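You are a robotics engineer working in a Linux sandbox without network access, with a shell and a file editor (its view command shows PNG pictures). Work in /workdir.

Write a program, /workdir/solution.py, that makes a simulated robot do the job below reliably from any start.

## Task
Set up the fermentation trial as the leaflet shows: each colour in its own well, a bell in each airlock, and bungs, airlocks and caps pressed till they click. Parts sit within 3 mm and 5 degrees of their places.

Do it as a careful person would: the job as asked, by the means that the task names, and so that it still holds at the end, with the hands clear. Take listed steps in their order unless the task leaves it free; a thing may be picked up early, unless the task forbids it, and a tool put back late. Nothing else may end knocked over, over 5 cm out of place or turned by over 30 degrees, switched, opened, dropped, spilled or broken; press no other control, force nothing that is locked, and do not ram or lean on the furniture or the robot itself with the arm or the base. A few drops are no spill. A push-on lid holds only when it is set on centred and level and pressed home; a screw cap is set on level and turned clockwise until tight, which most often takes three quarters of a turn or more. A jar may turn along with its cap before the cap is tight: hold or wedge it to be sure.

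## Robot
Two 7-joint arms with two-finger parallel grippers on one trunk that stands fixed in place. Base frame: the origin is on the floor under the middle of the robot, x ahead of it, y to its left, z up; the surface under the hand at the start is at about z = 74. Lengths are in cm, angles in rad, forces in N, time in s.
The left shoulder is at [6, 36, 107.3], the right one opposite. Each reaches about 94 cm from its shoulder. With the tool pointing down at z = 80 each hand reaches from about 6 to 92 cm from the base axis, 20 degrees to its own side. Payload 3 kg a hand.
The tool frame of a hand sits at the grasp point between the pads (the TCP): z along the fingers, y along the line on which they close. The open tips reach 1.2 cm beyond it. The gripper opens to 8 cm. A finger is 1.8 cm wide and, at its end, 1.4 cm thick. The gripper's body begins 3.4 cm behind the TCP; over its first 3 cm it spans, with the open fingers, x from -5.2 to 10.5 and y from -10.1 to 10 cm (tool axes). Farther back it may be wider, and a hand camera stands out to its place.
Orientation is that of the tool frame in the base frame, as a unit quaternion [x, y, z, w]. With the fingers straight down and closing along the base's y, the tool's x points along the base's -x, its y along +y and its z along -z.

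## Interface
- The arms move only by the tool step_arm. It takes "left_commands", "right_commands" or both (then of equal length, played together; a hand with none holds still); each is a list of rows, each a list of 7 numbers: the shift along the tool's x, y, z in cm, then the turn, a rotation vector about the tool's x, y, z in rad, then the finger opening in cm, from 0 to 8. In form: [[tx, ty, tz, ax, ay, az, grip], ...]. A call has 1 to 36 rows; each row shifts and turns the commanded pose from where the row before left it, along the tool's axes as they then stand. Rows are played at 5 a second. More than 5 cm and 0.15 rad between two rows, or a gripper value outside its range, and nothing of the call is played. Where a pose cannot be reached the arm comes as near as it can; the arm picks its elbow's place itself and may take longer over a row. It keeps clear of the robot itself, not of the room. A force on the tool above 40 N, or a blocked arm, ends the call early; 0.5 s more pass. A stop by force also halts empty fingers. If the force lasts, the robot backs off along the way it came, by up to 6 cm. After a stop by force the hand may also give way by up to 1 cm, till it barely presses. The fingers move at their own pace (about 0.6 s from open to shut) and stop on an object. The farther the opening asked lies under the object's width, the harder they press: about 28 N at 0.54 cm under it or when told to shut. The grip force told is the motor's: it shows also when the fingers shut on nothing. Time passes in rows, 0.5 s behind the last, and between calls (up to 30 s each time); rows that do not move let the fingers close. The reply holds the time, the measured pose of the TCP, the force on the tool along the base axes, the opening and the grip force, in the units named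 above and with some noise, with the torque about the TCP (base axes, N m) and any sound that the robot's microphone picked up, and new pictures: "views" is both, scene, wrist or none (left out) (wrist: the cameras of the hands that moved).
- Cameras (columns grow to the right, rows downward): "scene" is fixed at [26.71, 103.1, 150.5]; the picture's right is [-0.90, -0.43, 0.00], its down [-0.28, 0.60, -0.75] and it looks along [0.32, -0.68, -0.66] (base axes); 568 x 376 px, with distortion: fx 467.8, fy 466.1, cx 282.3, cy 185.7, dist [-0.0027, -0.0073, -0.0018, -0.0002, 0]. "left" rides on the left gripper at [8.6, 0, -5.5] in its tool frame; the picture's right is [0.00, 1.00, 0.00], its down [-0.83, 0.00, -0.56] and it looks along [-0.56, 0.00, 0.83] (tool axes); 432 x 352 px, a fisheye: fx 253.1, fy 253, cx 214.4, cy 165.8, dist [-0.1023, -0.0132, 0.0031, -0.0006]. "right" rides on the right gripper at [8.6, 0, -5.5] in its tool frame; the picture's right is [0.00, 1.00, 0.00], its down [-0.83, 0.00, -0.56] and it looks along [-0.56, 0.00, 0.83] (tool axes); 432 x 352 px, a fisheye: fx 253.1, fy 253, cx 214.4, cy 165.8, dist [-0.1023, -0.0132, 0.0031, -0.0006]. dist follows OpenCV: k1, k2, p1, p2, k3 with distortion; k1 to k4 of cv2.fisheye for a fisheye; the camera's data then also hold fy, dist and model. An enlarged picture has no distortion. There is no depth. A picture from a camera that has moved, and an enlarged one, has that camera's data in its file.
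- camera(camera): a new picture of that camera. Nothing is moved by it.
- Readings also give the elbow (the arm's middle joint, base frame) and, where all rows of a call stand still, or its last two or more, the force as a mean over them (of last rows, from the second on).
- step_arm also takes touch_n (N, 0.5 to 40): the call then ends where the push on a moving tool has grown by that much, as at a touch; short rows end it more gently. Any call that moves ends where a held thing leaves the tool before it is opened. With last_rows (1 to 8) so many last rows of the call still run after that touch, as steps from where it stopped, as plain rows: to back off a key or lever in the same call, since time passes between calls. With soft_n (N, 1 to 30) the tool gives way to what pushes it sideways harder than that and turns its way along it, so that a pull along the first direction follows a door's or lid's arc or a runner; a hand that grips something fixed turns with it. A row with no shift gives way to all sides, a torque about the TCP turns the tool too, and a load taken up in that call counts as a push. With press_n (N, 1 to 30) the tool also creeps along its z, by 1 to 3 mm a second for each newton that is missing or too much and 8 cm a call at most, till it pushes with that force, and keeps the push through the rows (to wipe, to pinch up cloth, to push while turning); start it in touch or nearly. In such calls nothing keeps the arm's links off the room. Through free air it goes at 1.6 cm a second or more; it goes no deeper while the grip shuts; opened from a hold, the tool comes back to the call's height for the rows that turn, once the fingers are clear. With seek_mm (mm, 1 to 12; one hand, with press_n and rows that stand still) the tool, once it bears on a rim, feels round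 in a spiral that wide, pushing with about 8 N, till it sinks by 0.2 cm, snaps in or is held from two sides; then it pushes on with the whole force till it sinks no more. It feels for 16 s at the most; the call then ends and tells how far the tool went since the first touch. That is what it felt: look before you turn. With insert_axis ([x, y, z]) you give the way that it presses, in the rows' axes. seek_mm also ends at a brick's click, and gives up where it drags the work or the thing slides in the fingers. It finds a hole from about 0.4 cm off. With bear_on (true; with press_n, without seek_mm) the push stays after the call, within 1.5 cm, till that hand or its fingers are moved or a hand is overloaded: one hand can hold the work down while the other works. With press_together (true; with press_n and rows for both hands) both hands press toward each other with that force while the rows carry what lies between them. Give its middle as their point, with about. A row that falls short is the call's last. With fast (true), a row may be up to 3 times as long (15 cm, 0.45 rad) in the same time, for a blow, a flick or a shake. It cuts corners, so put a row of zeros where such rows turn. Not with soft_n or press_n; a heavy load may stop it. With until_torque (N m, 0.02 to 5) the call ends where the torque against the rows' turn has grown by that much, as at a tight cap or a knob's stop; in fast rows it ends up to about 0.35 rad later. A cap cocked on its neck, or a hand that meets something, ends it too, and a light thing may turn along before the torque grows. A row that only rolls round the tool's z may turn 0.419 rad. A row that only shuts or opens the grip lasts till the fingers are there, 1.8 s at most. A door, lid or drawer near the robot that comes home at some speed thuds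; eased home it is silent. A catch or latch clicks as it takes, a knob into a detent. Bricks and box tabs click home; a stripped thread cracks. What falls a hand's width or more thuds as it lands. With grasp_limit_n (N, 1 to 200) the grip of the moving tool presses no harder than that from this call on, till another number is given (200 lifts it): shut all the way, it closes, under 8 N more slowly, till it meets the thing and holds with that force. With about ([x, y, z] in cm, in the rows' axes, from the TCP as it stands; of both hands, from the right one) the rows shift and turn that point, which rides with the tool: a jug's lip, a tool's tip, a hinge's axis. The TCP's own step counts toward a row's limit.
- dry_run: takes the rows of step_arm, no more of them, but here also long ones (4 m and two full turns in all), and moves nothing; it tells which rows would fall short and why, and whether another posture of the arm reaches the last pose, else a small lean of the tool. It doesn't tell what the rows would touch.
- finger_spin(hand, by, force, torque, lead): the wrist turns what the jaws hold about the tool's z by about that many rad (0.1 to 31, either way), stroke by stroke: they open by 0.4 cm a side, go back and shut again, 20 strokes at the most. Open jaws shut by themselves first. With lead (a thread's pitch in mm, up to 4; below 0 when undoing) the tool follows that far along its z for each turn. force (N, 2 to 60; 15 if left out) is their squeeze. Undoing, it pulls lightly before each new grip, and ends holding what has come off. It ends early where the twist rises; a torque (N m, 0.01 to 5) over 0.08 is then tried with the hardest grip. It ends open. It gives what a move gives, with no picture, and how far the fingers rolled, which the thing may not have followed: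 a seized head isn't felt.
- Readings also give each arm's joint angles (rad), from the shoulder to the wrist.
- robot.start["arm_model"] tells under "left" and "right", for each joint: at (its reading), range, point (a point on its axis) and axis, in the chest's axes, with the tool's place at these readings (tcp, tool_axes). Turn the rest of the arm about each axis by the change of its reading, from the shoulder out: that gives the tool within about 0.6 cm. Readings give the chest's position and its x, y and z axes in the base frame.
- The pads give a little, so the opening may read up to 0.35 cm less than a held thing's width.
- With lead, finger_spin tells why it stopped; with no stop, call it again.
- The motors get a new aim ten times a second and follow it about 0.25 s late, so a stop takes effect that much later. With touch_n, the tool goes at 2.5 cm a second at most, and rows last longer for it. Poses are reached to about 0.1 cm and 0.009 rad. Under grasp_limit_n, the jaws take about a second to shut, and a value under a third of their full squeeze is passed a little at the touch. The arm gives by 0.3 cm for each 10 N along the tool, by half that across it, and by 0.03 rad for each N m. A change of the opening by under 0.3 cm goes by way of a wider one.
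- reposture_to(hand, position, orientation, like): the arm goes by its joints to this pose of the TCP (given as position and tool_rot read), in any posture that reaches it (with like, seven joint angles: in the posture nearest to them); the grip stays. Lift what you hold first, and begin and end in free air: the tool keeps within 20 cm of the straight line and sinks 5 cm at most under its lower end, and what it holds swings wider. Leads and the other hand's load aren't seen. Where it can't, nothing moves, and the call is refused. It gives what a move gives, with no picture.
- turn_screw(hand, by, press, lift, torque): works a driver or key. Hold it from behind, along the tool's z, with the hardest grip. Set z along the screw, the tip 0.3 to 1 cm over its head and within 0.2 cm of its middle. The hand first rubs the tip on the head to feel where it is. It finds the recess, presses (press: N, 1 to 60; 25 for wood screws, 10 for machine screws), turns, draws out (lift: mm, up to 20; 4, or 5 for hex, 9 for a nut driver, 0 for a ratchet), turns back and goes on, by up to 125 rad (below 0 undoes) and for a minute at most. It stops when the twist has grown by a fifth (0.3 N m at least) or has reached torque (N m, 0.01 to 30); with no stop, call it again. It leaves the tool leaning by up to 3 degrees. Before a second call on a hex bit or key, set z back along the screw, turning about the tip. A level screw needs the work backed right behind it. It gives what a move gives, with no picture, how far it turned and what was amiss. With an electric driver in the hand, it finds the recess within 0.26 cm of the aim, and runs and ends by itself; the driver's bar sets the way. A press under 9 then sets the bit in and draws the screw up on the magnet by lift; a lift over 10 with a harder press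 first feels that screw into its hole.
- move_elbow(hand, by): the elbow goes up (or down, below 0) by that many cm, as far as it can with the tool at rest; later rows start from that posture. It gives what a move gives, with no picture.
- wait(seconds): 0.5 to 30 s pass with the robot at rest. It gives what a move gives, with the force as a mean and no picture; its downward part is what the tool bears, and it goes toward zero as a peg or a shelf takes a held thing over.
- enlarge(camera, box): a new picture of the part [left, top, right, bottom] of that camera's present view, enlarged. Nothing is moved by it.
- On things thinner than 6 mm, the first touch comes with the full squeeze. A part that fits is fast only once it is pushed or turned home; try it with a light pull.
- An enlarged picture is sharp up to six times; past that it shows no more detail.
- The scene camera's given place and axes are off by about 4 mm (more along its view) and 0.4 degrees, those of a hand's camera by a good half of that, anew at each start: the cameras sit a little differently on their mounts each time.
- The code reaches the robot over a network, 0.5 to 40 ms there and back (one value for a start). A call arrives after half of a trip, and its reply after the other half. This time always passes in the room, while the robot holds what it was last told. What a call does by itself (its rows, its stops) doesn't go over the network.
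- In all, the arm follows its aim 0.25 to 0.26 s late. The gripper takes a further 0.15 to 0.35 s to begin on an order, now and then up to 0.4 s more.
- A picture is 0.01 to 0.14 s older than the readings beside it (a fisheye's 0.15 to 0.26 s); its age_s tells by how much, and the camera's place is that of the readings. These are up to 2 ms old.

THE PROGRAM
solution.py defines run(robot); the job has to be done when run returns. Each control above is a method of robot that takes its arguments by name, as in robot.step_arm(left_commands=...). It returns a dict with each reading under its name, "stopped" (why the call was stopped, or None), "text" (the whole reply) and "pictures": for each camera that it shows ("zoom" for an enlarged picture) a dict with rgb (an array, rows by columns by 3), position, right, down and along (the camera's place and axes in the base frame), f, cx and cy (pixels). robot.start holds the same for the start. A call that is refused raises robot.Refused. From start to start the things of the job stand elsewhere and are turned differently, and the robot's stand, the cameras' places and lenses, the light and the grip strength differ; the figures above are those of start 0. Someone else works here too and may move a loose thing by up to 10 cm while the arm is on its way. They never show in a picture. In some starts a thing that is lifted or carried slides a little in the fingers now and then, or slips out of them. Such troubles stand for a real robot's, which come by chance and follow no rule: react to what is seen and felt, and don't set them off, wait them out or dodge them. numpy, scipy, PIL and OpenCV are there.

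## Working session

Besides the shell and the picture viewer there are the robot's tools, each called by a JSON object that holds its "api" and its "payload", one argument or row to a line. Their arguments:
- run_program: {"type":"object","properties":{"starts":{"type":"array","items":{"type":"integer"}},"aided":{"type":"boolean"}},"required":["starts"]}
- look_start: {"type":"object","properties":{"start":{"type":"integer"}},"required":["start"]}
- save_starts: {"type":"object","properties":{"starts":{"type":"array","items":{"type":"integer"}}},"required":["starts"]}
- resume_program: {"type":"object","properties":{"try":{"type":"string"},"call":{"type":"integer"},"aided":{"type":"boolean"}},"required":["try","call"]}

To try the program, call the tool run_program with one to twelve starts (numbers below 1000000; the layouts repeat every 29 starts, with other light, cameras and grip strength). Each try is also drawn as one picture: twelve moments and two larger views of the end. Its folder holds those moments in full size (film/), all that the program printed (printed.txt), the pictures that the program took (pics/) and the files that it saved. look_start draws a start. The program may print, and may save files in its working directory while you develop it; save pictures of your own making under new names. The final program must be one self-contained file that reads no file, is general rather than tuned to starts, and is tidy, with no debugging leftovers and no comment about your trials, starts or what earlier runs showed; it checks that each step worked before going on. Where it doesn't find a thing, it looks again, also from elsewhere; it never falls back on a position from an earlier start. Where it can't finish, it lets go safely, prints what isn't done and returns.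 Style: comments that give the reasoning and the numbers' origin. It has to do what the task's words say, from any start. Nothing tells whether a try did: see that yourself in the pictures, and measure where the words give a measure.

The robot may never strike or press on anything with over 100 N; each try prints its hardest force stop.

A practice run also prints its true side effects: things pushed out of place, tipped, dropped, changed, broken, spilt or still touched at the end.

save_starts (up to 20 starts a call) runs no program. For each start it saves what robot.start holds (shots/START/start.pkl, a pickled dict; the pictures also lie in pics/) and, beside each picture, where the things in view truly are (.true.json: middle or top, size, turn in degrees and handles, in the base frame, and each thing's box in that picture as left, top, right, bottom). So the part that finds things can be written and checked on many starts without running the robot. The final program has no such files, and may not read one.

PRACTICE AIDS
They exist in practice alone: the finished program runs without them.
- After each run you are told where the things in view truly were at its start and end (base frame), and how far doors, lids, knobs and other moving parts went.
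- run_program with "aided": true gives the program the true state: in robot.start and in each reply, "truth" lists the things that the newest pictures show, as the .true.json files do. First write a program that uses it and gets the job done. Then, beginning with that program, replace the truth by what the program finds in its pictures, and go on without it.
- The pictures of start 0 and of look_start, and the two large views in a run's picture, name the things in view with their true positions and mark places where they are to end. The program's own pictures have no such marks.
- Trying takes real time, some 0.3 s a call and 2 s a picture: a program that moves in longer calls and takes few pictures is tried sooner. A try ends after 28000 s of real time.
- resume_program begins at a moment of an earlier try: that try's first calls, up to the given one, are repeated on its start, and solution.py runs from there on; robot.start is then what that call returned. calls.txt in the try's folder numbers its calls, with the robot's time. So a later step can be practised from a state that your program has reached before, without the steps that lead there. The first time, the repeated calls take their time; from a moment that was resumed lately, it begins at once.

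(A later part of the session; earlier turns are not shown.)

View /workdir/runs/002_start0/pics/001_zoom.png

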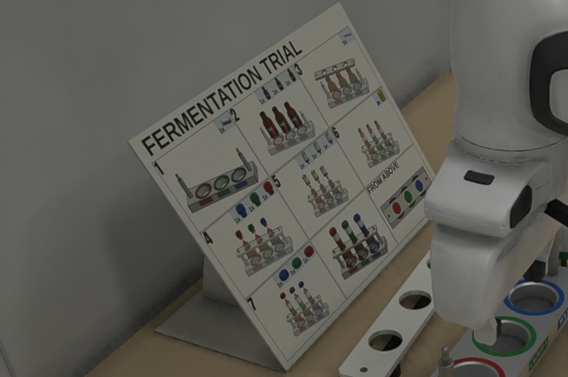

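View /workdir/runs/002_start0/pics/002_zoom.png

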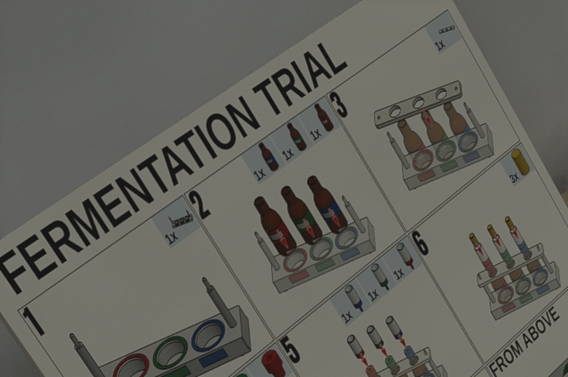

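View /workdir/runs/002_start0/pics/004_zoom.png

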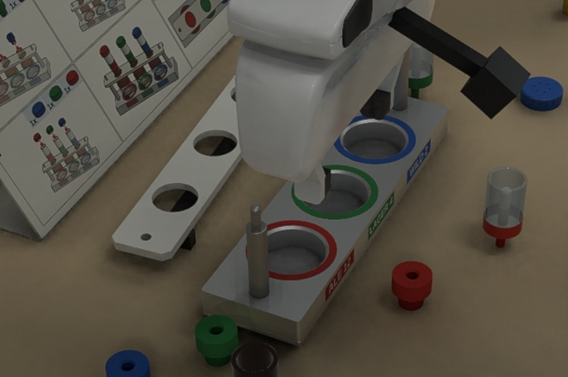

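View /workdir/runs/002_start0/film.png

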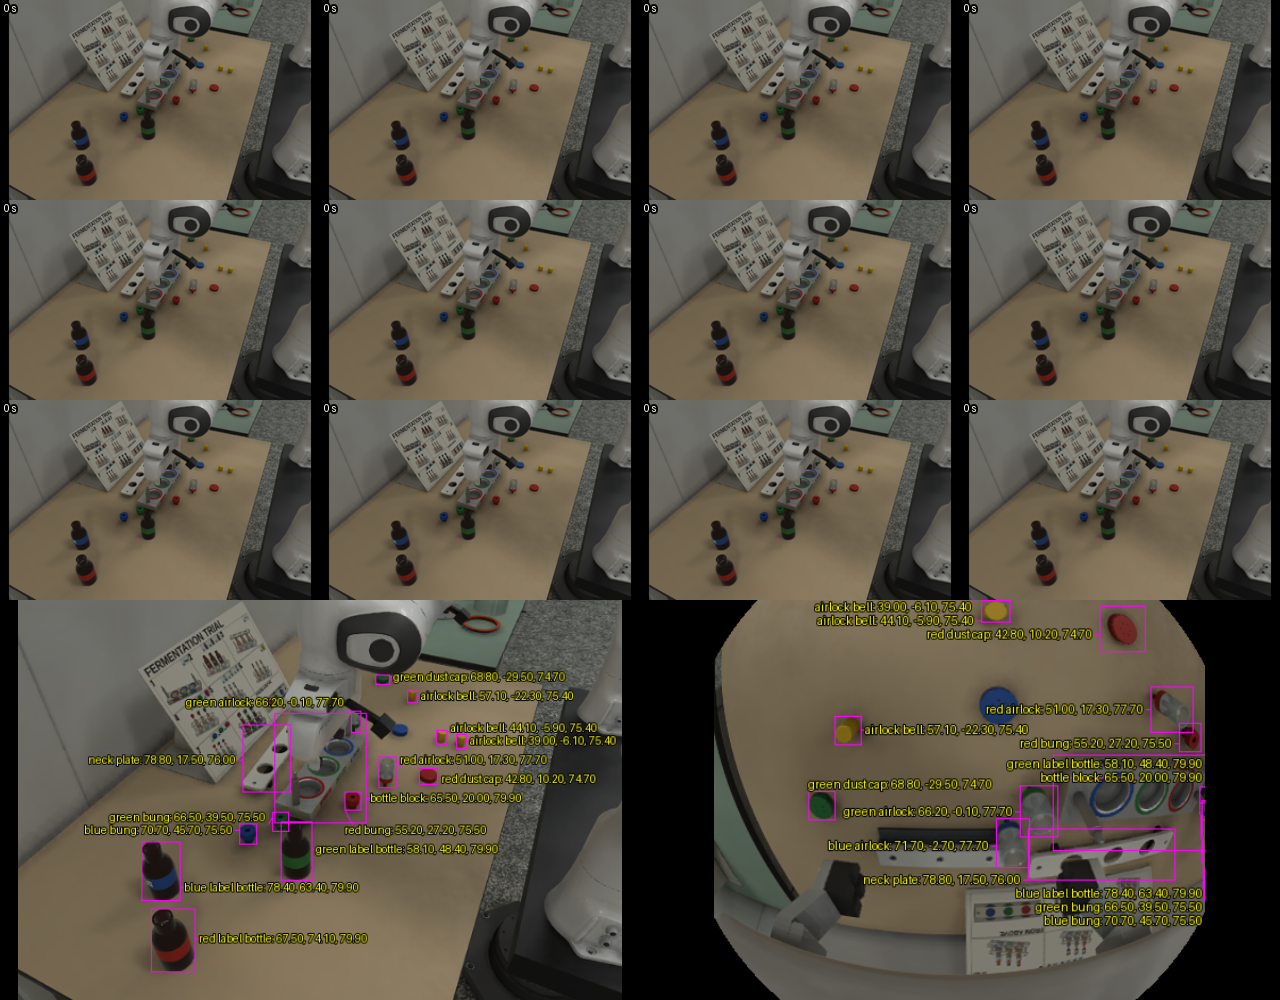

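```bash
cd /workdir; cat > view.py <<'E'
import pickle,numpy as np,json
from PIL import Image
for g in range(0,20,4):
    rows=[]
    for s in range(g,g+4):
        d=pickle.load(open(f'shots/{s}/start.pkl','rb'))
        p=d['pictures']
        ims=[p[k]['rgb'] for k in ('scene','left','right')]
        ims=[np.pad(i,((0,380-i.shape[0]),(0,0),(0,0))) for i in ims]
        rows.append(np.hstack(ims))
    w=max(r.shape[1] for r in rows)
    Image.fromarray(np.vstack([np.pad(r,((0,0),(0,w-r.shape[1]),(0,0))) for r in rows])).save(f'pics/sheet{g}.png')
for s in range(20):
    d=pickle.load(open(f'shots/{s}/start.pkl','rb'))
    print(s,d['left_position'],d['right_position'],d['chest position'],d['pictures']['scene']['position'],d['pictures']['scene']['along'],d['pictures']['scene']['f'],d['pictures']['left']['f'],d['pictures']['scene']['rgb'].shape)
    T={}
    for c in ('scene','left','right'):
        for t in json.load(open(f'shots/{s}/pics/000_{c}.true.json'))['things']:
            T[(t['name'],tuple(t['centre']))]=t
    print('   ',[(t['name'],t['centre'][:2],t['yaw'] if 'plate' in t['name'] or 'block' in t['name'] else '') for k,t in sorted(T.items())])
E
python3 view.py
```

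```text
0 [54.59, 41.72, 100.6] [54.36, -9.5, 98.79] [-0.01, 0.0, 107.29] [ 26.71 103.1  150.5 ] [ 0.3185 -0.6757 -0.6648] 467.8 253.1 (376, 568, 3)
    [('airlock bell', [39.0, -6.1], ''), ('airlock bell', [44.1, -5.9], ''), ('airlock bell', [57.1, -22.3], ''), ('blue airlock', [71.7, -2.7], ''), ('blue bung', [70.7, 45.7], ''), ('blue label bottle', [78.4, 63.4], ''), ('bottle block', [65.5, 20.0], -90.0), ('green airlock', [66.2, -0.1], ''), ('green bung', [66.5, 39.5], ''), ('green dust cap', [68.8, -29.5], ''), ('green label bottle', [58.1, 48.4], ''), ('neck plate', [78.8, 17.5], -85.0), ('red airlock', [51.0, 17.3], ''), ('red bung', [55.2, 27.2], ''), ('red dust cap', [42.8, 10.2], ''), ('red label bottle', [67.5, 74.1], '')]
1 [52.66, 9.07, 99.28] [51.75, -28.13, 101.67] [-0.01, -0.01, 107.3] [  3.24  74.3  142.21] [ 0.5598 -0.6209 -0.5487] 512.0 253.1 (376, 568, 3)
    [('airlock bell', [59.3, -30.6], ''), ('airlock bell', [78.8, -41.4], ''), ('airlock bell', [88.4, -23.9], ''), ('blue airlock', [59.5, -10.3], ''), ('blue bung', [72.2, 21.1], ''), ('blue label bottle', [71.2, 31.1], ''), ('bottle block', [52.6, 7.2], 17.0), ('green airlock', [65.3, -34.3], ''), ('green bung', [69.8, 52.7], ''), ('green dust cap', [50.2, -13.7], ''), ('green label bottle', [55.3, 43.8], ''), ('neck plate', [78.8, 1.9], -88.0), ('red airlock', [49.5, -30.2], ''), ('red bung', [53.4, 27.2], ''), ('red dust cap', [67.0, -18.4], ''), ('red label bottle', [68.1, 42.8], '')]
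2 [58.6, 25.53, 100.93] [50.85, -23.69, 105.44] [0.01, -0.0, 107.3] [   0.99 -112.6   209.01] [ 0.3863  0.61   -0.6918] 513.3 253.1 (376, 568, 3)
    [('airlock bell', [50.5, -23.4], ''), ('airlock bell', [59.9, -17.8], ''), ('airlock bell', [79.5, -12.6], ''), ('blue airlock', [72.1, -13.4], ''), ('blue bung', [61.0, 27.6], ''), ('blue label bottle', [88.1, 29.1], ''), ('bottle block', [59.9, 6.5], 82.0), ('green airlock', [52.4, -15.6], ''), ('green bung', [75.6, 20.6], ''), ('green dust cap', [78.1, -3.4], ''), ('green label bottle', [78.5, 43.5], ''), ('neck plate', [89.2, 6.0], -90.0), ('red airlock', [77.7, 7.6], ''), ('red bung', [48.1, 22.1], ''), ('red dust cap', [65.7, -24.9], ''), ('red label bottle', [61.0, 46.4], '')]
3 [63.07, 19.98, 100.61] [59.04, -30.27, 100.61] [-0.0, 0.0, 107.28] [ 15.18  82.96 149.94] [ 0.4344 -0.6412 -0.6325] 493.6 253.1 (376, 568, 3)
    [('airlock bell', [55.6, -8.8], ''), ('airlock bell', [63.3, -15.3], ''), ('airlock bell', [82.1, -9.3], ''), ('blue airlock', [63.7, -8.0], ''), ('blue bung', [56.8, 36.2], ''), ('blue label bottle', [77.2, 31.6], ''), ('bottle block', [48.9, 12.5], 180.0), ('green airlock', [83.7, -27.3], ''), ('green bung', [67.9, 33.7], ''), ('green dust cap', [53.1, 2.1], ''), ('green label bottle', [63.3, 55.7], ''), ('neck plate', [74.2, 8.4], -87.0), ('red airlock', [63.7, -27.1], ''), ('red bung', [58.2, 29.9], ''), ('red dust cap', [46.5, -2.0], ''), ('red label bottle', [77.8, 48.2], '')]
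4 [56.14, 11.96, 99.39] [57.94, -35.74, 100.47] [0.0, -0.01, 107.28] [ 42.16  61.18 151.65] [ 0.1713 -0.6598 -0.7316] 367.0 253.1 (376, 568, 3)
    [('airlock bell', [54.6, -21.7], ''), ('airlock bell', [67.8, 10.4], ''), ('airlock bell', [70.2, -16.9], ''), ('blue airlock', [84.8, -32.2], ''), ('blue bung', [71.0, 23.4], ''), ('blue label bottle', [63.5, 30.8], ''), ('bottle block', [53.1, -4.3], -7.0), ('green airlock', [90.8, -25.4], ''), ('green bung', [49.1, 6.7], ''), ('green dust cap', [51.3, -46.5], ''), ('green label bottle', [78.4, 19.7], ''), ('neck plate', [77.8, -1.2], -86.0), ('red airlock', [47.1, -21.9], ''), ('red bung', [41.9, 30.2], ''), ('red dust cap', [54.1, -29.2], ''), ('red label bottle', [61.7, 6.9], '')]
5 [53.04, 22.48, 98.86] [51.56, -20.45, 99.44] [-0.02, -0.02, 107.29] [ 31.95  39.85 190.07] [ 0.2278 -0.2549 -0.9398] 419.4 253.1 (376, 568, 3)
    [('airlock bell', [64.0, -18.3], ''), ('airlock bell', [80.5, -29.4], ''), ('airlock bell', [86.0, -6.8], ''), ('blue airlock', [60.9, -28.4], ''), ('blue bung', [50.1, 28.3], ''), ('blue label bottle', [60.4, 48.5], ''), ('bottle block', [67.8, 21.2], -93.0), ('green airlock', [45.7, -20.9], ''), ('green bung', [70.0, 47.2], ''), ('green dust cap', [58.8, -3.3], ''), ('green label bottle', [76.9, 60.2], ''), ('neck plate', [78.2, 19.2], -87.0), ('red airlock', [61.7, -10.2], ''), ('red bung', [64.4, 56.6], ''), ('red dust cap', [55.1, -16.4], ''), ('red label bottle', [64.1, 64.2], '')]
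6 [65.87, 16.56, 100.67] [59.31, -34.42, 109.18] [-0.01, -0.0, 107.28] [ 15.54  74.2  148.35] [ 0.4178 -0.6237 -0.6607] 438.1 253.1 (376, 568, 3)
    [('airlock bell', [47.3, 9.4], ''), ('airlock bell', [67.6, -17.5], ''), ('airlock bell', [71.6, -38.2], ''), ('blue airlock', [94.4, -30.7], ''), ('blue bung', [53.3, 5.5], ''), ('blue label bottle', [51.0, 41.3], ''), ('bottle block', [67.2, 5.9], -94.0), ('green airlock', [55.5, -5.7], ''), ('green bung', [71.5, 41.8], ''), ('green dust cap', [48.0, -19.2], ''), ('green label bottle', [56.4, 51.4], ''), ('neck plate', [78.5, 6.4], -89.0), ('red airlock', [87.1, -28.2], ''), ('red bung', [59.0, 26.1], ''), ('red dust cap', [58.6, -16.2], ''), ('red label bottle', [70.6, 34.8], '')]
7 [59.17, 21.4, 102.98] [46.27, -24.6, 103.02] [-0.01, 0.01, 107.32] [ 22.06 102.18 163.83] [ 0.3098 -0.7431 -0.5932] 513.3 253.1 (376, 568, 3)
    [('airlock bell', [54.0, -8.0], ''), ('airlock bell', [62.7, -25.5], ''), ('airlock bell', [73.0, -47.3], ''), ('blue airlock', [66.8, -15.3], ''), ('blue bung', [72.6, 24.2], ''), ('blue label bottle', [53.2, 43.1], ''), ('bottle block', [55.6, 11.2], -15.0), ('green airlock', [90.0, -26.6], ''), ('green bung', [64.1, -3.4], ''), ('green dust cap', [41.5, -13.6], ''), ('green label bottle', [42.1, 27.2], ''), ('neck plate', [78.3, 4.5], -91.0), ('red airlock', [95.4, -32.8], ''), ('red bung', [72.8, 45.3], ''), ('red dust cap', [56.1, -29.3], ''), ('red label bottle', [59.8, 31.1], '')]
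8 [66.38, 15.31, 101.44] [54.24, -29.59, 100.28] [-0.02, -0.03, 107.27] [ 21.21 -91.95 177.69] [ 0.3299  0.5948 -0.7331] 513.3 253.1 (376, 568, 3)
    [('airlock bell', [48.9, -22.1], ''), ('airlock bell', [66.8, -35.8], ''), ('airlock bell', [69.3, -23.6], ''), ('blue airlock', [45.5, -28.1], ''), ('blue bung', [75.6, 26.3], ''), ('blue label bottle', [85.5, 37.5], ''), ('bottle block', [56.9, -0.1], 44.0), ('green airlock', [93.7, -31.5], ''), ('green bung', [55.7, 26.7], ''), ('green dust cap', [63.5, -21.9], ''), ('green label bottle', [69.7, 43.2], ''), ('neck plate', [76.8, -2.9], -90.0), ('red airlock', [58.8, -35.1], ''), ('red bung', [75.7, 19.9], ''), ('red dust cap', [51.8, -44.2], ''), ('red label bottle', [68.0, 28.6], '')]
9 [54.95, 24.15, 102.25] [58.61, -36.16, 108.25] [0.01, 0.01, 107.32] [   6.69 -106.07  124.03] [ 0.4937  0.8133 -0.3079] 513.3 253.1 (376, 568, 3)
    [('airlock bell', [60.2, -1.2], ''), ('airlock bell', [87.4, -30.1], ''), ('airlock bell', [88.6, -22.9], ''), ('blue airlock', [83.5, -16.2], ''), ('blue bung', [69.2, 35.7], ''), ('blue label bottle', [54.2, 40.5], ''), ('bottle block', [70.6, 3.5], -80.0), ('green airlock', [69.9, -30.1], ''), ('green bung', [53.7, 20.0], ''), ('green dust cap', [70.0, -22.2], ''), ('green label bottle', [77.4, 46.4], ''), ('neck plate', [83.1, 5.7], -90.0), ('red airlock', [84.8, -35.1], ''), ('red bung', [62.7, 29.6], ''), ('red dust cap', [52.8, -30.5], ''), ('red label bottle', [82.7, 36.9], '')]
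10 [55.65, 19.83, 109.65] [47.23, -26.62, 107.73] [0.01, -0.01, 107.31] [ 28.45  90.38 140.15] [ 0.2803 -0.7828 -0.5556] 439.2 253.1 (376, 568, 3)
    [('airlock bell', [59.5, -21.3], ''), ('airlock bell', [63.1, -17.0], ''), ('airlock bell', [65.8, -27.7], ''), ('blue airlock', [94.6, -29.9], ''), ('blue bung', [80.9, 33.0], ''), ('blue label bottle', [50.4, 11.9], ''), ('bottle block', [65.8, 14.3], -92.0), ('green airlock', [93.9, -17.3], ''), ('green bung', [62.2, 36.5], ''), ('green dust cap', [57.5, -15.7], ''), ('green label bottle', [49.1, 47.0], ''), ('neck plate', [77.6, 8.8], -94.0), ('red airlock', [49.1, -21.5], ''), ('red bung', [69.8, 39.9], ''), ('red dust cap', [44.0, -5.3], ''), ('red label bottle', [69.4, 47.7], '')]
11 [50.41, 30.23, 101.69] [49.49, -18.35, 100.51] [0.01, -0.0, 107.3] [ 23.43 124.73 160.19] [ 0.2589 -0.7679 -0.5859] 513.3 253.1 (376, 568, 3)
    [('airlock bell', [45.2, 11.7], ''), ('airlock bell', [55.7, -5.8], ''), ('airlock bell', [61.0, -7.1], ''), ('blue airlock', [89.6, -17.8], ''), ('blue bung', [49.7, 38.1], ''), ('blue label bottle', [51.5, 22.5], ''), ('bottle block', [66.8, 18.6], -90.0), ('green airlock', [62.7, -13.9], ''), ('green bung', [76.3, 39.5], ''), ('green dust cap', [56.4, -0.1], ''), ('green label bottle', [61.8, 58.1], ''), ('neck plate', [77.7, 19.6], -89.0), ('red airlock', [68.7, -2.2], ''), ('red bung', [58.5, 41.6], ''), ('red dust cap', [48.0, -21.1], ''), ('red label bottle', [47.2, 60.7], '')]
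12 [53.58, 19.21, 108.87] [53.89, -24.71, 108.65] [0.0, 0.0, 107.3] [  1.05 106.09 172.29] [ 0.4747 -0.6201 -0.6246] 513.3 253.1 (376, 568, 3)
    [('airlock bell', [51.2, 15.2], ''), ('airlock bell', [71.2, 3.0], ''), ('airlock bell', [84.5, -22.7], ''), ('blue airlock', [67.8, -19.2], ''), ('blue bung', [68.5, 34.6], ''), ('blue label bottle', [70.9, 20.0], ''), ('bottle block', [61.3, 13.6], -90.0), ('green airlock', [78.2, -35.3], ''), ('green bung', [73.9, 54.8], ''), ('green dust cap', [64.4, -27.2], ''), ('green label bottle', [66.1, 64.9], ''), ('neck plate', [78.5, 15.0], -90.0), ('red airlock', [87.2, -9.1], ''), ('red bung', [56.0, 39.7], ''), ('red dust cap', [44.0, -13.9], ''), ('red label bottle', [73.0, 47.6], '')]
13 [65.73, 15.35, 100.87] [61.89, -26.14, 104.88] [-0.01, 0.02, 107.31] [  8.31 -76.88 131.02] [ 0.4487  0.7421 -0.498 ] 484.0 253.1 (376, 568, 3)
    [('airlock bell', [44.1, -21.9], ''), ('airlock bell', [53.8, -37.6], ''), ('airlock bell', [57.3, -8.1], ''), ('blue airlock', [54.7, -45.2], ''), ('blue bung', [67.4, 40.7], ''), ('blue label bottle', [80.0, 41.9], ''), ('bottle block', [49.7, 2.6], -8.0), ('green airlock', [68.8, -18.9], ''), ('green bung', [63.0, 28.9], ''), ('green dust cap', [45.3, -11.4], ''), ('green label bottle', [89.6, 37.7], ''), ('neck plate', [78.5, 0.0], -90.0), ('red airlock', [61.1, -16.5], ''), ('red bung', [51.4, 27.3], ''), ('red dust cap', [64.6, -25.4], ''), ('red label bottle', [77.7, 23.8], '')]
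14 [59.2, 19.88, 103.2] [55.94, -24.84, 102.03] [-0.0, -0.01, 107.29] [  5.65 -66.78 108.63] [ 0.6439  0.7161 -0.2694] 492.5 253.1 (376, 568, 3)
    [('airlock bell', [46.2, -17.6], ''), ('airlock bell', [53.0, -33.5], ''), ('airlock bell', [68.1, -15.8], ''), ('blue airlock', [44.2, -34.0], ''), ('blue bung', [49.5, 42.3], ''), ('blue label bottle', [48.5, 33.9], ''), ('bottle block', [65.8, 10.9], -98.0), ('green airlock', [94.3, -19.0], ''), ('green bung', [44.4, 9.1], ''), ('green dust cap', [54.7, -19.6], ''), ('green label bottle', [75.9, 39.4], ''), ('neck plate', [77.6, 11.1], -88.0), ('red airlock', [65.8, -22.6], ''), ('red bung', [65.5, 47.3], ''), ('red dust cap', [45.5, -3.3], ''), ('red label bottle', [62.6, 35.6], '')]
15 [52.72, 21.6, 106.24] [60.15, -21.08, 102.17] [0.02, 0.02, 107.29] [ 27.01 113.33 172.54] [ 0.2464 -0.7257 -0.6424] 504.7 253.1 (376, 568, 3)
    [('airlock bell', [67.1, -16.7], ''), ('airlock bell', [70.9, -4.0], ''), ('airlock bell', [71.5, -9.1], ''), ('blue airlock', [54.4, -3.4], ''), ('blue bung', [72.8, 29.5], ''), ('blue label bottle', [50.8, 38.6], ''), ('bottle block', [56.3, 9.1], -1.0), ('green airlock', [90.0, -24.2], ''), ('green bung', [59.3, 55.7], ''), ('green dust cap', [41.9, -30.8], ''), ('green label bottle', [79.2, 39.1], ''), ('neck plate', [81.3, 9.3], -86.0), ('red airlock', [88.0, -16.1], ''), ('red bung', [46.4, 22.9], ''), ('red dust cap', [62.8, -23.9], ''), ('red label bottle', [67.7, 21.8], '')]
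16 [58.09, 23.35, 105.96] [59.39, -27.67, 108.86] [-0.01, 0.01, 107.3] [  9.37  79.35 143.6 ] [ 0.5425 -0.6204 -0.5664] 471.4 253.1 (376, 568, 3)
    [('airlock bell', [49.3, 2.7], ''), ('airlock bell', [54.6, -17.9], ''), ('airlock bell', [74.3, -37.0], ''), ('blue airlock', [61.5, 2.4], ''), ('blue bung', [84.8, 37.8], ''), ('blue label bottle', [56.5, 13.6], ''), ('bottle block', [71.2, 10.8], -94.0), ('green airlock', [66.6, -26.9], ''), ('green bung', [76.1, 34.1], ''), ('green dust cap', [67.4, -18.7], ''), ('green label bottle', [67.0, 36.5], ''), ('neck plate', [82.4, 5.8], -87.0), ('red airlock', [57.4, -7.4], ''), ('red bung', [71.1, 60.6], ''), ('red dust cap', [65.3, -39.8], ''), ('red label bottle', [69.8, 46.9], '')]
17 [49.08, 22.52, 99.22] [57.74, -23.36, 102.35] [-0.02, -0.0, 107.29] [ 34.09  84.88 139.53] [ 0.3122 -0.7576 -0.5733] 458.8 253.1 (376, 568, 3)
    [('airlock bell', [65.4, -7.2], ''), ('airlock bell', [81.2, -35.7], ''), ('airlock bell', [85.7, -35.4], ''), ('blue airlock', [74.1, -29.5], ''), ('blue bung', [82.0, 26.7], ''), ('blue label bottle', [59.8, 25.5], ''), ('bottle block', [78.1, 5.8], -90.0), ('green airlock', [72.0, -14.4], ''), ('green bung', [74.0, 39.1], ''), ('green dust cap', [58.7, -10.6], ''), ('green label bottle', [82.4, 45.6], ''), ('neck plate', [89.2, 12.1], -89.0), ('red airlock', [52.5, 8.9], ''), ('red bung', [68.8, 15.4], ''), ('red dust cap', [44.5, -10.6], ''), ('red label bottle', [59.1, 45.1], '')]
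18 [50.57, 15.85, 103.53] [49.78, -33.83, 100.21] [-0.01, 0.01, 107.3] [ 17.92  90.66 145.91] [ 0.3351 -0.7532 -0.566 ] 455.7 253.1 (376, 568, 3)
    [('airlock bell', [52.6, -4.0], ''), ('airlock bell', [68.4, -15.7], ''), ('airlock bell', [90.6, -33.9], ''), ('blue airlock', [58.4, -34.1], ''), ('blue bung', [58.8, 48.9], ''), ('blue label bottle', [70.9, 37.6], ''), ('bottle block', [64.2, 9.3], -90.0), ('green airlock', [41.8, -21.0], ''), ('green bung', [51.7, 35.3], ''), ('green dust cap', [90.4, -12.3], ''), ('green label bottle', [66.7, 52.1], ''), ('neck plate', [77.2, 10.5], -84.0), ('red airlock', [56.6, -10.6], ''), ('red bung', [50.0, 24.9], ''), ('red dust cap', [45.7, 2.5], ''), ('red label bottle', [45.6, 11.8], '')]
19 [58.99, 27.49, 105.07] [55.77, -15.1, 104.25] [0.02, 0.01, 107.32] [ 28.02  73.43 153.9 ] [ 0.342  -0.5558 -0.7577] 451.0 253.1 (376, 568, 3)
    [('airlock bell', [61.4, 7.7], ''), ('airlock bell', [68.0, -20.2], ''), ('airlock bell', [68.5, -24.9], ''), ('blue airlock', [54.7, 11.7], ''), ('blue bung', [56.3, 18.1], ''), ('blue label bottle', [81.4, 46.1], ''), ('bottle block', [73.0, 6.8], -86.0), ('green airlock', [59.9, -13.0], ''), ('green bung', [70.7, 28.8], ''), ('green dust cap', [52.3, -7.8], ''), ('green label bottle', [53.1, 50.5], ''), ('neck plate', [85.2, 12.5], -90.0), ('red airlock', [55.2, -28.3], ''), ('red bung', [80.9, 32.0], ''), ('red dust cap', [76.3, -36.2], ''), ('red label bottle', [58.5, 41.4], '')]
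```

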